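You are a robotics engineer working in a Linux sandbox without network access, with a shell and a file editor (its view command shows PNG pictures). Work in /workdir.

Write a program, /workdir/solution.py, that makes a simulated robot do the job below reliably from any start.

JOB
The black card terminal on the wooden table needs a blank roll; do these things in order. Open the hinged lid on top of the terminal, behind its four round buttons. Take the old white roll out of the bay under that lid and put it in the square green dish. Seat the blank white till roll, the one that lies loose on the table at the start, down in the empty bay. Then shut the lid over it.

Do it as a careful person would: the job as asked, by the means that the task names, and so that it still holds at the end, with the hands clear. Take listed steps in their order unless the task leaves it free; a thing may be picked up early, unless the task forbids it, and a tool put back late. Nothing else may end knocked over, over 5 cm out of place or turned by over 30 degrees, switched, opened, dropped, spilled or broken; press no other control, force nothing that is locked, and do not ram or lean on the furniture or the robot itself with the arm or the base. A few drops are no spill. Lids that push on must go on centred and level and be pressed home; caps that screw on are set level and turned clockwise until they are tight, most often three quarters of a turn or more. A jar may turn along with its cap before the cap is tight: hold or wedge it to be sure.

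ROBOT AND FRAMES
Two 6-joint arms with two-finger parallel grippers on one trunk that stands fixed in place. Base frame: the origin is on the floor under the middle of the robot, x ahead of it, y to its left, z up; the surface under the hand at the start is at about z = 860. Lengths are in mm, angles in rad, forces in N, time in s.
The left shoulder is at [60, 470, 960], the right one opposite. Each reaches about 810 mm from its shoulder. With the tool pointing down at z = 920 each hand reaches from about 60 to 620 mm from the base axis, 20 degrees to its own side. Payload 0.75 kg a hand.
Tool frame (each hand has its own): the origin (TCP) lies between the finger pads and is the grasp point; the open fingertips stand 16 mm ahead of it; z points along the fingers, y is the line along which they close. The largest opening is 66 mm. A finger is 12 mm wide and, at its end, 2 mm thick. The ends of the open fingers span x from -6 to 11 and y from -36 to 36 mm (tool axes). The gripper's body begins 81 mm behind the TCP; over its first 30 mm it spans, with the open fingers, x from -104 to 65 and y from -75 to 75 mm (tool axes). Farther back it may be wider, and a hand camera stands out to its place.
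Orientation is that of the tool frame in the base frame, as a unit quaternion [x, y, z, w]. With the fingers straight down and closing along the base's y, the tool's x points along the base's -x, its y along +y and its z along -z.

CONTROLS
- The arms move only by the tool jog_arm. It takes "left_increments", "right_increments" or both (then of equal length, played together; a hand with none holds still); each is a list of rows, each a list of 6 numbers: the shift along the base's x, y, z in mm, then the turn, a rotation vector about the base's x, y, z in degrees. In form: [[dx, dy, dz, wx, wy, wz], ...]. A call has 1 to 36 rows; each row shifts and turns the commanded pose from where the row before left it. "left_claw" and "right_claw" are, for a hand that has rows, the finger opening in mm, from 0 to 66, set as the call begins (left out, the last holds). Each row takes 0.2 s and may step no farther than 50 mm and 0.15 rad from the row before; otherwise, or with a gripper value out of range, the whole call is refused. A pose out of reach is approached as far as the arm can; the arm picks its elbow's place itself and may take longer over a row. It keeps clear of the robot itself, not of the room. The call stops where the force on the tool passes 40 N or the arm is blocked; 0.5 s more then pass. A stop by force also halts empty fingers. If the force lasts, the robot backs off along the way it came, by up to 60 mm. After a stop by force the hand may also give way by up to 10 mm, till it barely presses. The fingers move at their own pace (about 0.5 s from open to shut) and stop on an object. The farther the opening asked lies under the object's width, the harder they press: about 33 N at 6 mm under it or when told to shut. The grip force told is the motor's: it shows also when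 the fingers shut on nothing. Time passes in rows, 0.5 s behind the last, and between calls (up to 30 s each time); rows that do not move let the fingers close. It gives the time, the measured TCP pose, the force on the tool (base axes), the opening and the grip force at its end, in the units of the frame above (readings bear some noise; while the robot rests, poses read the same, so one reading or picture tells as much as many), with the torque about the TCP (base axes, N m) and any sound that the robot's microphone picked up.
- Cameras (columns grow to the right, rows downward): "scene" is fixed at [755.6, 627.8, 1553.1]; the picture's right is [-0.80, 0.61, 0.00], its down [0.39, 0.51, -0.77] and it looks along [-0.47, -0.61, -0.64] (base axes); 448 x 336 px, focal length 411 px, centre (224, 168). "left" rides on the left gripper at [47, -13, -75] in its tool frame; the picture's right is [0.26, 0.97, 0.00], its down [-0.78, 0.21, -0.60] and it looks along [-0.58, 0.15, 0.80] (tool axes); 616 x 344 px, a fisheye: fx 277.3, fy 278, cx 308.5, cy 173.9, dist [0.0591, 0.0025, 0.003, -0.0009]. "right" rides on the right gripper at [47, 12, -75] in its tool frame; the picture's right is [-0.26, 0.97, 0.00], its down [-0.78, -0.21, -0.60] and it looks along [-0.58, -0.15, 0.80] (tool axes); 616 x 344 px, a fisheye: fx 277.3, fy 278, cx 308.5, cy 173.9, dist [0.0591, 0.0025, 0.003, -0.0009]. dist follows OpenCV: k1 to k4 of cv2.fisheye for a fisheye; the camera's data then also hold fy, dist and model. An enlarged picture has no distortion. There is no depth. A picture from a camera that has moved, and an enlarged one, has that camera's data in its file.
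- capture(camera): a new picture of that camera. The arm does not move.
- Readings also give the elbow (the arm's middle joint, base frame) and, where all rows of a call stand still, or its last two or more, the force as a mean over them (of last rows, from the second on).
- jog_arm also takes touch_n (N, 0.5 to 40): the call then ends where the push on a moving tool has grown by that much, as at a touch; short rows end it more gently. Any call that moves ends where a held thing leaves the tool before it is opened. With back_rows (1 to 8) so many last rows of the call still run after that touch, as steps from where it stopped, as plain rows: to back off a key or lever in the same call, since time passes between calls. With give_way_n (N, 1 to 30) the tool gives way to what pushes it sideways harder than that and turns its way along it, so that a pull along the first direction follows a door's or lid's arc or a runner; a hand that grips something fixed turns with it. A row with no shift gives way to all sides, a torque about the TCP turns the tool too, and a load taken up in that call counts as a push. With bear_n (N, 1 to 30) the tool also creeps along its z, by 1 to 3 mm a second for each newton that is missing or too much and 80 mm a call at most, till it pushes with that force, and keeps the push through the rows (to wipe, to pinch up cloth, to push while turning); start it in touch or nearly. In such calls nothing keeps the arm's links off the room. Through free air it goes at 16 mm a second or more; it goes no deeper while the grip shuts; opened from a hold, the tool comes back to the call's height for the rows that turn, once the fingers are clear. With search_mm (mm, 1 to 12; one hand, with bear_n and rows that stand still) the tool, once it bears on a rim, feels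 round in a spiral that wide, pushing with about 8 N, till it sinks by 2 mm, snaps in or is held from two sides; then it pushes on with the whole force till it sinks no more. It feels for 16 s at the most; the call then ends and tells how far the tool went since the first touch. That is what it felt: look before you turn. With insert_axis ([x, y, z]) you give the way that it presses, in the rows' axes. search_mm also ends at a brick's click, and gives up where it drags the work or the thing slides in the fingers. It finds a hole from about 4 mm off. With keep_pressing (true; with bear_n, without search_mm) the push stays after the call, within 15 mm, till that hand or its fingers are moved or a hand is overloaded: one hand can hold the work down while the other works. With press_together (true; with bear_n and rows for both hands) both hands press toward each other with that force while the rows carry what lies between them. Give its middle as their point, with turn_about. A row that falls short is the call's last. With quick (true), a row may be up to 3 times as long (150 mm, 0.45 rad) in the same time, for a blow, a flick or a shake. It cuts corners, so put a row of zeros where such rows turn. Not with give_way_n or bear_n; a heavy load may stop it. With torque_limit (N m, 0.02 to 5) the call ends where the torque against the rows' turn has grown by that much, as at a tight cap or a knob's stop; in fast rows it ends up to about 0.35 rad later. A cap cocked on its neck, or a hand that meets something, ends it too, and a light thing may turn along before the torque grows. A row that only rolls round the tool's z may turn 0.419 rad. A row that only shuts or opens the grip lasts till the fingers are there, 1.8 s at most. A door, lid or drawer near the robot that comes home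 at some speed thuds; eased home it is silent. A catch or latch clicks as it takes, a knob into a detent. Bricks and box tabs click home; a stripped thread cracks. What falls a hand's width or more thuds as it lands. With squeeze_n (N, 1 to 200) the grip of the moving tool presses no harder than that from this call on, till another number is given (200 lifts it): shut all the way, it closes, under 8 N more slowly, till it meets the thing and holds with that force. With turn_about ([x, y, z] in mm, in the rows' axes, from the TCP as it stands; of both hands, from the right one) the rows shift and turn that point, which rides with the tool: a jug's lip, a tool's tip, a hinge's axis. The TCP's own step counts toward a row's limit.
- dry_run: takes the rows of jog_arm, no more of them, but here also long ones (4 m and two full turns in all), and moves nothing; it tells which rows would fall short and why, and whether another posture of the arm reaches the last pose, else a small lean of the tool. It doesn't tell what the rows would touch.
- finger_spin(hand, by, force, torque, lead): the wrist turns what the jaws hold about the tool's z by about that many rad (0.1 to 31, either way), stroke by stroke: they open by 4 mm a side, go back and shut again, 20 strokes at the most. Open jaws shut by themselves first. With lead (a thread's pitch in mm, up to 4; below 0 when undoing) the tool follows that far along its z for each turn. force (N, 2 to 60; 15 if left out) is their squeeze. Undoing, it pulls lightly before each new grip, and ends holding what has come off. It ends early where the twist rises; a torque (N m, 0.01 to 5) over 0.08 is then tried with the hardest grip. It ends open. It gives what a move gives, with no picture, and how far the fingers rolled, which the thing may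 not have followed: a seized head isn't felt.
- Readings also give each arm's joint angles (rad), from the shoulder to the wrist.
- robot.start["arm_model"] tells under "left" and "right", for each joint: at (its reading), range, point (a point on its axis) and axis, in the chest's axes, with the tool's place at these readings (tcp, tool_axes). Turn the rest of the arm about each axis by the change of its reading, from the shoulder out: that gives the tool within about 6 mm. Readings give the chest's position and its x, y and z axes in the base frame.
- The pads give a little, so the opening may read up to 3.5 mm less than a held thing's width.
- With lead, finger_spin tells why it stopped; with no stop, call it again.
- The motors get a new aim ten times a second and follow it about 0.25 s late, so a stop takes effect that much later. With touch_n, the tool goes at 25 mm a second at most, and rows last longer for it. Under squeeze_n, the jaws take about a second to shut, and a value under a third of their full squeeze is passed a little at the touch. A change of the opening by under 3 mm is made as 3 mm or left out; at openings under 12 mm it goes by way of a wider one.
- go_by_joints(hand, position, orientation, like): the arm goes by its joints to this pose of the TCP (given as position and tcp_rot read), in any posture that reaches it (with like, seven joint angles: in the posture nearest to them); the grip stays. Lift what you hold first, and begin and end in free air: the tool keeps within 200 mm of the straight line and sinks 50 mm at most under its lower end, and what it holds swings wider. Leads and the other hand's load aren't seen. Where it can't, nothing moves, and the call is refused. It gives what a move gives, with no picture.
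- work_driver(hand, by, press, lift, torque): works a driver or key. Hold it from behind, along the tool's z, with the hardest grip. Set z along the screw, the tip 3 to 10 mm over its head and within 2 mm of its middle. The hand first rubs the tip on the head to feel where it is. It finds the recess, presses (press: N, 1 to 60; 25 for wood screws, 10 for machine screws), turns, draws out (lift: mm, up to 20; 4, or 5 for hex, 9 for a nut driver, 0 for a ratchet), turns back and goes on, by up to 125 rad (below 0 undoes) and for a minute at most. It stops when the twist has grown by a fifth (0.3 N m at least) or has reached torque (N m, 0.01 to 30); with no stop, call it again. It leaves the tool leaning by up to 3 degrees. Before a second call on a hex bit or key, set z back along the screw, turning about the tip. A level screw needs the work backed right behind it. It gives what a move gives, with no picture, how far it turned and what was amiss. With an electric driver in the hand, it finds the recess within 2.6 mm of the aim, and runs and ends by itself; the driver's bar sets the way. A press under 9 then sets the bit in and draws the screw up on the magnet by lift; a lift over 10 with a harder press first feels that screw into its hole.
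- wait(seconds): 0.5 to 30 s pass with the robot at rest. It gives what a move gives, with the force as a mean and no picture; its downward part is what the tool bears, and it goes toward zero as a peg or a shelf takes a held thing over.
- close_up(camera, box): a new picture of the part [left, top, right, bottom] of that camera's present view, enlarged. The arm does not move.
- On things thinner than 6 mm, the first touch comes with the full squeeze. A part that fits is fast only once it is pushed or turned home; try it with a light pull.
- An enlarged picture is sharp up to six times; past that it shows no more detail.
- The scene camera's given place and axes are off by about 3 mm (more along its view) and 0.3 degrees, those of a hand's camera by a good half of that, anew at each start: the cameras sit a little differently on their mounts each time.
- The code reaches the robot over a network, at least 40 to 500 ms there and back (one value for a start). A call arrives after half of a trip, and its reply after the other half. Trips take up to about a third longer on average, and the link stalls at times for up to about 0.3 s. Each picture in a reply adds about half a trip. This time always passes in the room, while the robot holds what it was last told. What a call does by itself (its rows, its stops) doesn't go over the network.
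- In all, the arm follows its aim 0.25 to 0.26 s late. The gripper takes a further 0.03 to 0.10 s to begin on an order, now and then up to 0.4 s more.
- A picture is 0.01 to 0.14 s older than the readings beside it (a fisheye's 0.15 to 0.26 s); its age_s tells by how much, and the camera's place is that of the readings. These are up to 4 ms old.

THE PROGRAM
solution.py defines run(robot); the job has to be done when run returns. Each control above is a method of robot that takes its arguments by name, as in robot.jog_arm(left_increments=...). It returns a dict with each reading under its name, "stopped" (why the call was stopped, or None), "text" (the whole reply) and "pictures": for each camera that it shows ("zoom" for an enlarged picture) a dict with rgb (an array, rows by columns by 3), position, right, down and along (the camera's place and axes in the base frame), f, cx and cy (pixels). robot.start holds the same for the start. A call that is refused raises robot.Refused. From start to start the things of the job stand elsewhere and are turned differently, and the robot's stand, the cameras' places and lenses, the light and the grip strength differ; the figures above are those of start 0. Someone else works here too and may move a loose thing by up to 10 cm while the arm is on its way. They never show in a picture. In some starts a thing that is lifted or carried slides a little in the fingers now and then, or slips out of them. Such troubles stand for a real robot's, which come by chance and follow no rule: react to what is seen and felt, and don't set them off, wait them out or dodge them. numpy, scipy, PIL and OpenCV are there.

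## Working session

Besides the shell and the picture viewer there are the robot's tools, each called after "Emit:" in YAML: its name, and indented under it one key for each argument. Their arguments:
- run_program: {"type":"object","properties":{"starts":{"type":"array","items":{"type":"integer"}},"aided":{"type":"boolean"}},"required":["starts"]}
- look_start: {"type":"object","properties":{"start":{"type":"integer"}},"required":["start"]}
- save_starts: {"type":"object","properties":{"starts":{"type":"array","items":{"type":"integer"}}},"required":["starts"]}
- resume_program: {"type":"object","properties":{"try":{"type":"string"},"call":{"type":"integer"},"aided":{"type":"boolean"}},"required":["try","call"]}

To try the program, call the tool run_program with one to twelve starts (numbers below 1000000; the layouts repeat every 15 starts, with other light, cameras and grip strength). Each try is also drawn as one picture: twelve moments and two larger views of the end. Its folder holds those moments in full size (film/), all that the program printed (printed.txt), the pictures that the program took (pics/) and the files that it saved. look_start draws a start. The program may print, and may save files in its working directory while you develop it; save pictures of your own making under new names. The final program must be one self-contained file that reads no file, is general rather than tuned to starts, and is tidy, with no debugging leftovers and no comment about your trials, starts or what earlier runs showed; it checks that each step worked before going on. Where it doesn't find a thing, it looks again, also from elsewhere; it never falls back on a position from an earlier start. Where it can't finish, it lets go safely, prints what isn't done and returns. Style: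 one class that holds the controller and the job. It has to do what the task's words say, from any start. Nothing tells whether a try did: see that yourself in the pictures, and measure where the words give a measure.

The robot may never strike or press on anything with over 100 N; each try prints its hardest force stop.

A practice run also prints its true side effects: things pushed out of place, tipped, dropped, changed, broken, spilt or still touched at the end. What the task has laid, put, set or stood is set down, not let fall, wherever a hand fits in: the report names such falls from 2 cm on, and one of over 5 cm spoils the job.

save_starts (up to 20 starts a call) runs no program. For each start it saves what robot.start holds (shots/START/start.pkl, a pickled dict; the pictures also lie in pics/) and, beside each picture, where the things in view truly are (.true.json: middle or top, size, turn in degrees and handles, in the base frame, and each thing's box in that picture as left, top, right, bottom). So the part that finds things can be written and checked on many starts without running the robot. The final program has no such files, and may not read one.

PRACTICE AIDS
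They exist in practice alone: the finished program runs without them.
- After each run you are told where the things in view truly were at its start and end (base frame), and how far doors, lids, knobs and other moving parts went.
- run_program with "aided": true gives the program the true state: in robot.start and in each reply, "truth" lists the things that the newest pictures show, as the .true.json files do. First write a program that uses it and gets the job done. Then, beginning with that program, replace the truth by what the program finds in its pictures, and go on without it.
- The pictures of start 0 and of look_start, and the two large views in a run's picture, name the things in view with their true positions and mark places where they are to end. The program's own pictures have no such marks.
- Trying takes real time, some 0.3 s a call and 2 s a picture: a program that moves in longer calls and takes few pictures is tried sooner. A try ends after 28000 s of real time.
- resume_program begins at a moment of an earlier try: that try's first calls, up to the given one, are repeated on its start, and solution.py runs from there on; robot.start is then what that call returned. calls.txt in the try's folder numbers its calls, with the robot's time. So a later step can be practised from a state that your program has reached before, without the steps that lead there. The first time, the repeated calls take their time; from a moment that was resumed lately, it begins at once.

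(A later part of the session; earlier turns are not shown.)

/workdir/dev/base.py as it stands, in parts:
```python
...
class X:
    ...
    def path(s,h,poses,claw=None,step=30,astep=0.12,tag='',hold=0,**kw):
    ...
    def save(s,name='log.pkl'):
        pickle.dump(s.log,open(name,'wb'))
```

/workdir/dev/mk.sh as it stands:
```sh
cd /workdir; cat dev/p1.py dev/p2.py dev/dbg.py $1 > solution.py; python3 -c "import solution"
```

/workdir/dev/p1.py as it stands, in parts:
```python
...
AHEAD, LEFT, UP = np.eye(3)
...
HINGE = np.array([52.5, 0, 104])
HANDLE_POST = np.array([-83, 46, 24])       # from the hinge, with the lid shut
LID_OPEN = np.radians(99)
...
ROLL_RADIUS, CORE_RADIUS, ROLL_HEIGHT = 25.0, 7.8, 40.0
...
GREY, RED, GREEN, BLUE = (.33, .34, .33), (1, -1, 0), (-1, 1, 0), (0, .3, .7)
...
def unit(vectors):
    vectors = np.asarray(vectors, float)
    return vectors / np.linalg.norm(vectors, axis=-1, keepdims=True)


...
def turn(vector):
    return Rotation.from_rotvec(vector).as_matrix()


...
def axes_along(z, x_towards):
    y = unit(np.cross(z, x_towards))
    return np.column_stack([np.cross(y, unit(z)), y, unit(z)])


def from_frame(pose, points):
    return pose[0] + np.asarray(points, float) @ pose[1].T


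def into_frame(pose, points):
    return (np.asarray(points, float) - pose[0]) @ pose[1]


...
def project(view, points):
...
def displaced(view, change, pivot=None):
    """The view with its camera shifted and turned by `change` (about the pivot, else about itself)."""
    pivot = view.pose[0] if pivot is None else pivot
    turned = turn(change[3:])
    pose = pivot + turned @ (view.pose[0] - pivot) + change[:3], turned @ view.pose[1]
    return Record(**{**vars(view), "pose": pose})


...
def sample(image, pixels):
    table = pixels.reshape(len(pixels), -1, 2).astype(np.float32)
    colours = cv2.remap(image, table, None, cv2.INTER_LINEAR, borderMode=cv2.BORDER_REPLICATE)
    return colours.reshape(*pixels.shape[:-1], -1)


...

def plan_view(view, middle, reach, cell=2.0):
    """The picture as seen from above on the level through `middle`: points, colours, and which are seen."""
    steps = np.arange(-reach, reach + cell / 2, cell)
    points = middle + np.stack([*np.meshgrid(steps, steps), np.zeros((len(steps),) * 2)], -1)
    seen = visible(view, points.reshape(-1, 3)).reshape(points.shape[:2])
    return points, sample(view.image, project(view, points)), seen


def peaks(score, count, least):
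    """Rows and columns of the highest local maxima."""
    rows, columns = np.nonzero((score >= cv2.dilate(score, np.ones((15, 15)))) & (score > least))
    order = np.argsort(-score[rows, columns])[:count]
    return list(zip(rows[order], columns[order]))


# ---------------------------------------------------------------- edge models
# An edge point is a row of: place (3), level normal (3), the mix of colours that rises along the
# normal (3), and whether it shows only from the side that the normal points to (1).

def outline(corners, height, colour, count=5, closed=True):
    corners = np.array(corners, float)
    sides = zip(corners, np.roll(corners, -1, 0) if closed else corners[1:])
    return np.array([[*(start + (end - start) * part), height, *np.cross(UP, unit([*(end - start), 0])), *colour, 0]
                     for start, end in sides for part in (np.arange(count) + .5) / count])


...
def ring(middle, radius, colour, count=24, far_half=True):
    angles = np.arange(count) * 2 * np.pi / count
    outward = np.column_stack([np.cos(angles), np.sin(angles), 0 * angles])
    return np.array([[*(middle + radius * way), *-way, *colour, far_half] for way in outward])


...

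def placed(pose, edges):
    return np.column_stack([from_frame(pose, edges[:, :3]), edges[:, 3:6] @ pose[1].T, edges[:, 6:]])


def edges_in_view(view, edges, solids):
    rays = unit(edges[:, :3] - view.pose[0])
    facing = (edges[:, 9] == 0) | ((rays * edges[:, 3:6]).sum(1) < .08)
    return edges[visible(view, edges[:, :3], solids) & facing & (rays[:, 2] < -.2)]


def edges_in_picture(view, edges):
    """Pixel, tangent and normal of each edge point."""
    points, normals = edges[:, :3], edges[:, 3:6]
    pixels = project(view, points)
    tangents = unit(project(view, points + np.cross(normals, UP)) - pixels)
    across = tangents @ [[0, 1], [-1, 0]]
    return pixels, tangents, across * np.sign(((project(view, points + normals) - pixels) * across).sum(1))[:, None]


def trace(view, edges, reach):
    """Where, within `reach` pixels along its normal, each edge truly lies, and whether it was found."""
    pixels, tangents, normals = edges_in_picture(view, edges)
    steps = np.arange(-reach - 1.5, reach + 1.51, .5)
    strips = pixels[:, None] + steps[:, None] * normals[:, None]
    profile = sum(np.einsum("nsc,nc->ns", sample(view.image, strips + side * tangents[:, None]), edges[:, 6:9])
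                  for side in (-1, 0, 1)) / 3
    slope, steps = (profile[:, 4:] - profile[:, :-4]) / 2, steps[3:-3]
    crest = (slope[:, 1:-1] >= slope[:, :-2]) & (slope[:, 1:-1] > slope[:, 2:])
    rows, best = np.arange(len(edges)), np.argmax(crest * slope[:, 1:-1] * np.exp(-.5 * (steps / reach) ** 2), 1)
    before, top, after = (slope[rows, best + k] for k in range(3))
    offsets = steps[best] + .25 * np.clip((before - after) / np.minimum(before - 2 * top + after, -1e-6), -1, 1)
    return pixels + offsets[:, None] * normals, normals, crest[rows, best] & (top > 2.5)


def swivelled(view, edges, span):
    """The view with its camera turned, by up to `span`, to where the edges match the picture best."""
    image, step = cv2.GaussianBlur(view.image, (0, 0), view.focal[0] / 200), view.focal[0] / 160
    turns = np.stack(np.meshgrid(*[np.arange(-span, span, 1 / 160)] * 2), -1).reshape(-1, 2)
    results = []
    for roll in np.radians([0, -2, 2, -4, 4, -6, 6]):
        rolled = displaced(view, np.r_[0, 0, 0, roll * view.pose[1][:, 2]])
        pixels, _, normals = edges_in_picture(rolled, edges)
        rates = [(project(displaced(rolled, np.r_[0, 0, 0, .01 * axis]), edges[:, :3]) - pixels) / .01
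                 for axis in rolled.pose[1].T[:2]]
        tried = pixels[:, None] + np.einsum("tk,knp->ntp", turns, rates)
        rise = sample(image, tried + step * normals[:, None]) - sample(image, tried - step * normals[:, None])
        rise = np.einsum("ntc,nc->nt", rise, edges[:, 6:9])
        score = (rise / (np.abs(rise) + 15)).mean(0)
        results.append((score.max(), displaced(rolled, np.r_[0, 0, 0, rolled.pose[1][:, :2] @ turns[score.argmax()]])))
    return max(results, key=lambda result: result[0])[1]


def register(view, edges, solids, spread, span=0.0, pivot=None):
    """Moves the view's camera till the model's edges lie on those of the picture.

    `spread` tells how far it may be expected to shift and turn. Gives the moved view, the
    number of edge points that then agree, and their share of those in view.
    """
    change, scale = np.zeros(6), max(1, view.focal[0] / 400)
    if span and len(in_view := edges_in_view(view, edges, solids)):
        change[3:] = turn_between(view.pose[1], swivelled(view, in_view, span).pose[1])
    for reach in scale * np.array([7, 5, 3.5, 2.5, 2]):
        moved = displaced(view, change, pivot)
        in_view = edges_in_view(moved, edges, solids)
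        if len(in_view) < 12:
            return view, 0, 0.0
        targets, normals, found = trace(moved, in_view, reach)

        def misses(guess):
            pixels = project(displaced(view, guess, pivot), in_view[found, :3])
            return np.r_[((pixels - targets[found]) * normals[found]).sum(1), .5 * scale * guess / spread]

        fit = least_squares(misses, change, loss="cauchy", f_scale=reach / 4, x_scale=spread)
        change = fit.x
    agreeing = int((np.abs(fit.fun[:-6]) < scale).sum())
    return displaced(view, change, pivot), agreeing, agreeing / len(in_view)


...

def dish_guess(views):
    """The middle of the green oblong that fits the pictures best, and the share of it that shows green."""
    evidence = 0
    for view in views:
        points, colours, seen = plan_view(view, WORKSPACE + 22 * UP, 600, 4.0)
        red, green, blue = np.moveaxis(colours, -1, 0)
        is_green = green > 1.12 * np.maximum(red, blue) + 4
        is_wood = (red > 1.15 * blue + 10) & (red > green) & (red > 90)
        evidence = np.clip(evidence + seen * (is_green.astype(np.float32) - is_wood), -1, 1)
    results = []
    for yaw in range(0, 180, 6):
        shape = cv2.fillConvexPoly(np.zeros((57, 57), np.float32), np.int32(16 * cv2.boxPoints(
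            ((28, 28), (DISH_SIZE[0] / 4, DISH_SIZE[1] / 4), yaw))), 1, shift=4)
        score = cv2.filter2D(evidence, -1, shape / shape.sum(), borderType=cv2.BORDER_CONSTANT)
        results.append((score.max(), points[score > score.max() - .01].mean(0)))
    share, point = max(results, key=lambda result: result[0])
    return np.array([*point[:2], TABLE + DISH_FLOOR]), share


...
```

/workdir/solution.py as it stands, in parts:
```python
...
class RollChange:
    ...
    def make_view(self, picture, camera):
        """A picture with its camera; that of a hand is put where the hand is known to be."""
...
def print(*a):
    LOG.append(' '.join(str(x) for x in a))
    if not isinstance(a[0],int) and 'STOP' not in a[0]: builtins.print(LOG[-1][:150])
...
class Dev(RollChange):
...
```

Emit:
resume_program:
  try: "010_start4"
  call: 144

```text
start 4: the program ran to its end; ended at 254 s after 4 calls; force stops 0; side effects: terminal lid is still touched; picture: runs/011_start4/film.png
truly, at the start (base frame, mm): card terminal lid middle [494.0, -23.0, 962.0], turned to -0.0 degrees (shut 0.0, open 100.0); foam dish middle [416.0, 208.0, 877.0], turned 138.0 degrees; till roll middle [316.0, -349.0, 880.0], turned 152.0 degrees; card terminal enter button middle [345.0, -50.0, 921.0], slid to -0.0 (shut 0.0, open 6.0); card terminal cancel button middle [345.0, 0.0, 921.0], slid to -0.0 (shut 0.0, open 6.0); card terminal fifty button middle [405.0, -50.0, 921.0], slid to -0.0 (shut 0.0, open 6.0); card terminal hundred button middle [405.0, 0.0, 921.0], slid to -0.0 (shut 0.0, open 6.0); card terminal middle [425.0, -80.0, 915.0], turned -90.0 degrees; marigold head middle [399.0, 350.0, 874.0], turned 90.0 degrees; card terminal cord middle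 [546.0, -260.0, 898.0]; card terminal plug middle [530.0, -320.0, 881.0], turned 90.0 degrees; marigold head middle [379.0, 440.0, 874.0], turned 140.0 degrees
truly, at the end (base frame, mm): card terminal lid middle [556.0, -21.0, 1019.0], turned to 99.4 degrees (shut 0.0, open 100.0); till roll middle [415.0, 204.0, 884.0], turned 5.0 degrees; foam dish middle [418.0, 207.0, 877.0], turned 138.0 degrees; till roll middle [496.0, -23.0, 918.0], turned -161.0 degrees; card terminal roll bay top [496.0, -23.0, 898.0], turned -90.0 degrees; chrysanthemum head middle [668.0, 35.0, 879.0], turned -16.0 degrees; chrysanthemum head middle [668.0, 106.0, 879.0], turned -156.0 degrees; card terminal hundred button middle [404.0, 1.0, 921.0], slid to -0.0 (shut 0.0, open 6.0); card terminal fifty button middle [404.0, -49.0, 921.0], slid to -0.0 (shut 0.0, open 6.0); cane basket middle [730.0, 70.0, 889.0], turned 90.0 degrees; card terminal middle [425.0, -79.0, 915.0], turned -90.0 degrees; chrysanthemum head middle [730.0, -2.0, 879.0], turned -162.0 degrees; chrysanthemum head middle [729.0, 70.0, 879.0], turned 84.0 degrees; chrysanthemum head middle [730.0, 143.0, 879.0], turned 12.0 degrees; card terminal cancel button middle [344.0, 1.0, 921.0], slid to -0.0 (shut 0.0, open 6.0); card terminal enter button middle [344.0, -49.0, 921.0], slid to -0.0 (shut 0.0, open 6.0)
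truly, parts that move: card terminal lid turns from 0 (shut) to 100 (open) degrees: -0 at the start, -0 to 99.4 on the way, 99.4 at the end; card terminal enter button slides from 0 (shut) to 6 (open) mm: -0 at the start, -0 to -0 on the way, -0 at the end; card terminal cancel button slides from 0 (shut) to 6 (open) mm: -0 at the start, -0 to -0 on the way, -0 at the end; card terminal fifty button slides from 0 (shut) to 6 (open) mm: -0 at the start, -0 to -0 on the way, -0 at the end; card terminal hundred button slides from 0 (shut) to 6 (open) mm: -0 at the start, -0 to -0 on the way, -0 at the end; garland table tissue drawer slides from 0 (shut) to 330 (open) mm: 0 at the start, 0 to 0 on the way, 0 at the end; garland table hook drawer slides from 0 (shut) to 330 (open) mm: 0 at the start, 0 to 0 on the way, 0 at the end; garland table seed drawer slides from 0 (shut) to 330 (open) mm: 0 at the start, 0 to 0 on the way, 0 at the end
23.7 [583.0, 29.8, 1056.0] [579.6, 29.0, 1046.2] [-2.3, 2.2, 7.2]
23.7 [583.3, 29.7, 1056.0] [11.0, -2.6, 3.5]
23.5 [583.7, 29.9, 1055.6] [-0.4, 3.6, -0.3]
```

```bash
cd /workdir; ls runs/011_start4/pics | tail -3; f=$(ls runs/011_start4/pics/*_left.png | tail -1); python3 -c "
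from PIL import Image
import numpy as np
i=Image.open('$f').convert('RGB').crop((130,0,490,260)).resize((900,650),Image.BICUBIC)
Image.fromarray((255*(np.array(i)/255)**.6).astype('uint8')).save('m.png')"
```

```text
176_left.json
176_left.png
```

View /workdir/m.png

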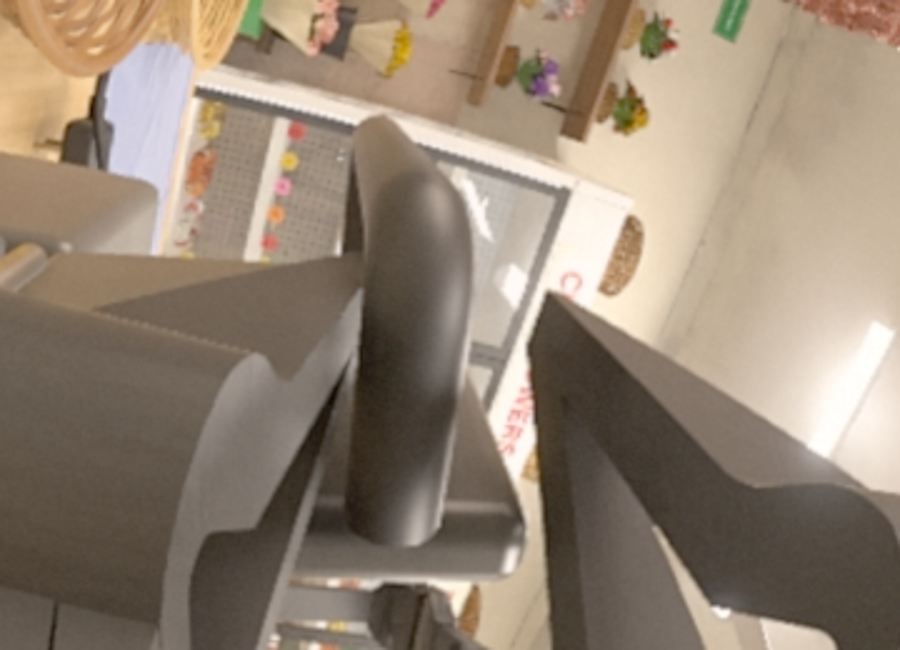

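```bash
cd /workdir; python3 - <<'E'
s=open('dev/p1.py').read()
def rep(a,b,n=1):
    global s
    assert s.count(a)>=1,a
    s=s.replace(a,b)
rep("HANDLE_POST = np.array([-83, 46, 24])","HANDLE_POST = np.array([-83, 46, 29])")
rep('''# An edge point is a row of: place (3), level normal (3), the mix of colours that rises along the
# normal (3), and whether it shows only from the side that the normal points to (1).
''','''# An edge point is a row of: place (3), normal (3), tangent (3), the mix of colours that rises along
# the normal (3), and whether it shows only from the side that the normal points to (1).
''')
rep('''    return np.array([[*(start + (end - start) * part), height, *np.cross(UP, unit([*(end - start), 0])), *colour, 0]
                     for start, end in sides for part in (np.arange(count) + .5) / count])
''','''    return np.array([[*(start + (end - start) * part), height, *np.cross(UP, way), *way, *colour, 0]
                     for start, end in sides for way in [unit([*(end - start), 0])]
                     for part in (np.arange(count) + .5) / count])
''')
rep("*-way, *colour, far_half] for way","*-way, *np.cross(UP, way), *colour, far_half] for way")
rep('''def placed(pose, edges):
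    return np.column_stack([from_frame(pose, edges[:, :3]), edges[:, 3:6] @ pose[1].T, edges[:, 6:]])
''','''def roll_outline(pose, eye):
    """The outline and the core of a roll, as seen from the eye. The pose has its middle and, along z, its axis."""
    x, y, z = into_frame(pose, eye)
    edges = []
    for end in (1, -1):
        middle = end * ROLL_HEIGHT / 2 * UP
        rim = ring(middle, ROLL_RADIUS, BLUE, 48, False)
        rim[:, 3:6] = unit(-rim[:, :3])
        edges.append(rim[(rim[:, :2] @ [x, y] > ROLL_RADIUS ** 2) != (end * z > ROLL_HEIGHT / 2)])
        if end * z > ROLL_HEIGHT / 2 + .2 * np.hypot(x, y):
            edges.append(ring(middle, CORE_RADIUS, -np.array(BLUE), 16, False))
        way = turn((np.arctan2(y, x) + end * np.arccos(min(1, ROLL_RADIUS / np.hypot(x, y)))) * UP) @ AHEAD
        edges.append([[*(ROLL_RADIUS * way + along * UP), *-way, *UP, *BLUE, 0] for along in np.linspace(-17, 17, 12)])
    return placed(pose, np.vstack(edges))


def placed(pose, edges):
    return np.column_stack([from_frame(pose, edges[:, :3]), edges[:, 3:6] @ pose[1].T, edges[:, 6:9] @ pose[1].T,
                            edges[:, 9:]])
''')
rep("(edges[:, 9] == 0)","(edges[:, 12] == 0)")
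rep("project(view, points + np.cross(normals, UP))","project(view, points + edges[:, 6:9])")
rep("side * tangents[:, None]), edges[:, 6:9])","side * tangents[:, None]), edges[:, 9:12])")
i=s.index('def swivelled'); k=s.index('def register')
s=s[:i]+'''def best_shift(view, edges, shifts, blur):
    """Of the ways to shift the edges in the picture (pixels, by edge and way), the best match and its number."""
    pixels, _, normals = edges_in_picture(view, edges)
    image, tried, step = cv2.GaussianBlur(view.image, (0, 0), blur), pixels[:, None] + shifts, 1.25 * blur * normals[:, None]
    rise = np.einsum("ntc,nc->nt", sample(image, tried + step) - sample(image, tried - step), edges[:, 9:12])
    score = (rise / (np.abs(rise) + 15)).mean(0)
    return score.max(), score.argmax()


def grid(reach, cell):
    steps = np.arange(-reach, reach + cell / 2, cell)
    return np.stack([*np.meshgrid(steps, steps), np.zeros((len(steps),) * 2)], -1)


def swivelled(view, edges, span):
    """The view with its camera turned, by up to `span`, to where the edges match the picture best."""
    turns, results = grid(span, 1 / 160).reshape(-1, 3), []
    for roll in np.radians([0, -2, 2, -4, 4, -6, 6]):
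        rolled = displaced(view, np.r_[0, 0, 0, roll * view.pose[1][:, 2]])
        pixels = project(rolled, edges[:, :3])
        rates = [(project(displaced(rolled, np.r_[0, 0, 0, .01 * axis]), edges[:, :3]) - pixels) / .01
                 for axis in rolled.pose[1].T]
        score, best = best_shift(rolled, edges, np.einsum("tk,knp->ntp", turns, rates), view.focal[0] / 200)
        results.append((score, displaced(rolled, np.r_[0, 0, 0, rolled.pose[1] @ turns[best]])))
    return max(results, key=lambda result: result[0])[1]


'''+s[k:]
g=s[s.index('def grid('):s.index('def swivelled')]
s=s.replace(g,'')
rep('def plan_view(',g+'def plan_view(')
rep('''    steps = np.arange(-reach, reach + cell / 2, cell)
    points = middle + np.stack([*np.meshgrid(steps, steps), np.zeros((len(steps),) * 2)], -1)
''','''    points = middle + grid(reach, cell)
''')
rep('''def dish_guess(views):''','''def white_spots(view, middle, reach, count=4):
    """Points on the level of `middle` that show a patch as white and as large as a roll, the best first."""
    points, colours, seen = plan_view(view, middle, reach)
    white = colours.min(-1) * seen
    score = cv2.GaussianBlur(white, (0, 0), 6) - cv2.GaussianBlur(np.where(seen, white, np.median(white[seen] if seen.any() else 0)), (0, 0), 18)
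    return [points[row, column] for row, column in peaks(score.astype(np.float32), count, 15)]


def fit_lying_roll(view, middle, reach, solids):
    """The pose of a roll that lies on its side near that point, if the picture shows one."""
    places, eye = middle + grid(reach, 2.0).reshape(-1, 3), view.pose[0]
    shifts, results = project(view, places) - project(view, middle), []
    for heading in np.radians(np.arange(0, 180, 10)):
        axes = axes_along(turn(heading * UP) @ AHEAD, UP)
        score, best = best_shift(view, roll_outline((middle, axes), eye), shifts,
                                 1.5 * view.focal[0] / np.linalg.norm(middle - eye))
        results.append((score, (places[best], axes)))
    fits = []
    for _, pose in sorted(results, key=lambda result: -result[0])[:4]:
        for _ in range(3):
            fitted, count, share = register(view, roll_outline(pose, eye), solids, np.repeat([5, .1], 3), pivot=pose[0])
            pose = from_frame(view.pose, into_frame(fitted.pose, pose[0])), view.pose[1] @ fitted.pose[1].T @ pose[1]
        fits.append((count, share, pose))
    count, share, pose = max(fits, key=lambda fit: fit[0])
    print(0, 'lying', count, round(share, 2), pose[0], pose[1][:, 2].round(2).tolist())  #DEV
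    return pose if count > 45 and share > .7 else None


def dish_guess(views):''')
open('dev/p1.py','w').write(s)
E
sh dev/mk.sh; cat > dev/ld.py <<'E'
import sys,pickle,json,glob,time; sys.path.insert(0,'/workdir')
import solution as S
from solution import *
from builtins import print
from PIL import Image
np.set_printoptions(precision=2)
def job(start):
    class R: pass
    r=R(); r.start=pickle.load(open(f'/workdir/shots/{start}/start.pkl','rb')); return Dev(r)
def load(j,f,cam=None):
    d=json.load(open(f[:-4]+'.json')); d['rgb']=np.array(Image.open(f).convert('RGB'))
    cam=cam or f.split('_')[-1][:-4]
    return j.make_view(d,cam)
def crop(view,point,radius,size=616):
    "synthetic enlargement"
    z=unit(point-view.pose[0]); ax=axes_along(z,view.pose[1][:,0]); f=size/2/(radius/np.linalg.norm(point-view.pose[0]))
    u=(np.arange(size)-size/2+.5)/f; P=view.pose[0]+100*(np.stack([*np.meshgrid(u,u),np.ones((size,size))],-1)@ax.T)
    return Record(**{**vars(view),'image':sample(view.image,project(view,P)),'pose':(view.pose[0],ax),'focal':np.array([f,f]),'centre':np.array([size/2-.5]*2),'distortion':None,'mount':None})
E
cat > dev/e8.py <<'E'
from ld import *
j=job(1); S.print=lambda *a: print('   ',*a[1:])
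true=np.array([351,-53,935.])
for f in ('200_scene','203_left','206_right','211_left','215_right','220_left'):
    v=load(j,f'/workdir/runs/010_start1/pics/{f}.png'); t=time.time()
    sp=white_spots(v,np.array([380,-20,936.]),180); print(f,[p[:2].round().tolist() for p in sp])
    for p in sp[:3]: fit_lying_roll(crop(v,p,60),p,20,[])
    print('   t',round(time.time()-t,1))
v=load(j,'/workdir/runs/010_start1/pics/221_zoom.png','left')
for p in white_spots(v,np.array([380,-20,936.]),180): print(p); fit_lying_roll(v,p,20,[])
E
cd dev; python3 e8.py; head -c 600 ../runs/010_start1/pics/221_zoom.json
```

```text
200_scene [[342.0, -72.0], [406.0, 60.0], [408.0, 10.0], [262.0, -200.0]]
    lying 52 0.59 [351.81 -57.27 937.56] [0.73, 0.68, -0.03]
    lying 45 0.64 [401.52  45.49 934.64] [-0.96, 0.02, 0.29]
    lying 51 0.71 [404.59  27.83 937.66] [0.98, 0.05, -0.2]
   t 2.1
203_left [[344.0, -30.0], [400.0, 64.0], [400.0, 18.0], [254.0, -96.0]]
    lying 65 0.74 [355.69 -45.14 928.34] [0.72, 0.69, 0.05]
    lying 38 0.53 [395.02  72.36 949.34] [0.06, 0.97, -0.25]
    lying 28 0.39 [399.92  -8.13 932.41] [0.99, 0.15, 0.06]
   t 2.2
206_right [[360.0, -50.0], [394.0, 28.0], [392.0, -14.0], [560.0, 90.0]]
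    lying 42 0.48 [339.18 -63.9  946.76] [0.75, 0.66, -0.09]
    lying 39 0.54 [385.83   9.09 944.25] [-0.04, 0.96, 0.26]
    lying 43 0.49 [385.28  -8.65 944.06] [0.01, 1.0, 0.1]
   t 2.1
211_left [[374.0, -58.0], [560.0, -76.0], [400.0, 52.0], [400.0, 4.0]]
    lying 63 0.88 [354.62 -52.02 937.31] [0.73, 0.68, 0.04]
    lying 38 0.43 [547.96 -79.37 951.78] [0.49, 0.85, -0.2]
    lying 33 0.46 [425.73  53.86 902.36] [0.11, 0.99, -0.05]
   t 2.2
215_right [[408.0, 130.0], [342.0, -40.0], [300.0, 2.0], [400.0, 28.0]]
    lying 31 0.35 [407.99 104.04 934.99] [-1.0, 0.0, 0.04]
    lying 49 0.7 [347.67 -57.01 939.41] [0.74, 0.67, -0.03]
    lying 36 0.41 [309.2   -8.37 936.35] [0.03, 1.0, -0.0]
   t 2.3
220_left [[346.0, -42.0], [404.0, 80.0], [314.0, -200.0], [316.0, 48.0]]
    lying 73 0.83 [351.75 -41.35 919.67] [0.73, 0.68, 0.02]
    lying 29 0.4 [399.94  82.57 953.2 ] [-0.97, 0.24, -0.06]
    lying 0 0.0 [ 312. -214.  936.] [1.0, -0.0, 0.0]
   t 2.4
[346. -44. 936.]
    lying 85 0.97 [351.26 -43.18 917.96] [0.73, 0.68, 0.05]
{"position": [428.1, 235.2, 1144.2], "right": [0.9892, 0.0706, -0.1288], "down": [0.1467, -0.4278, 0.8919], "along": [0.0078, -0.901, -0.4336], "f": 1998.2, "cx": 636.8, "cy": 897.1, "age_s": 0.199}
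```

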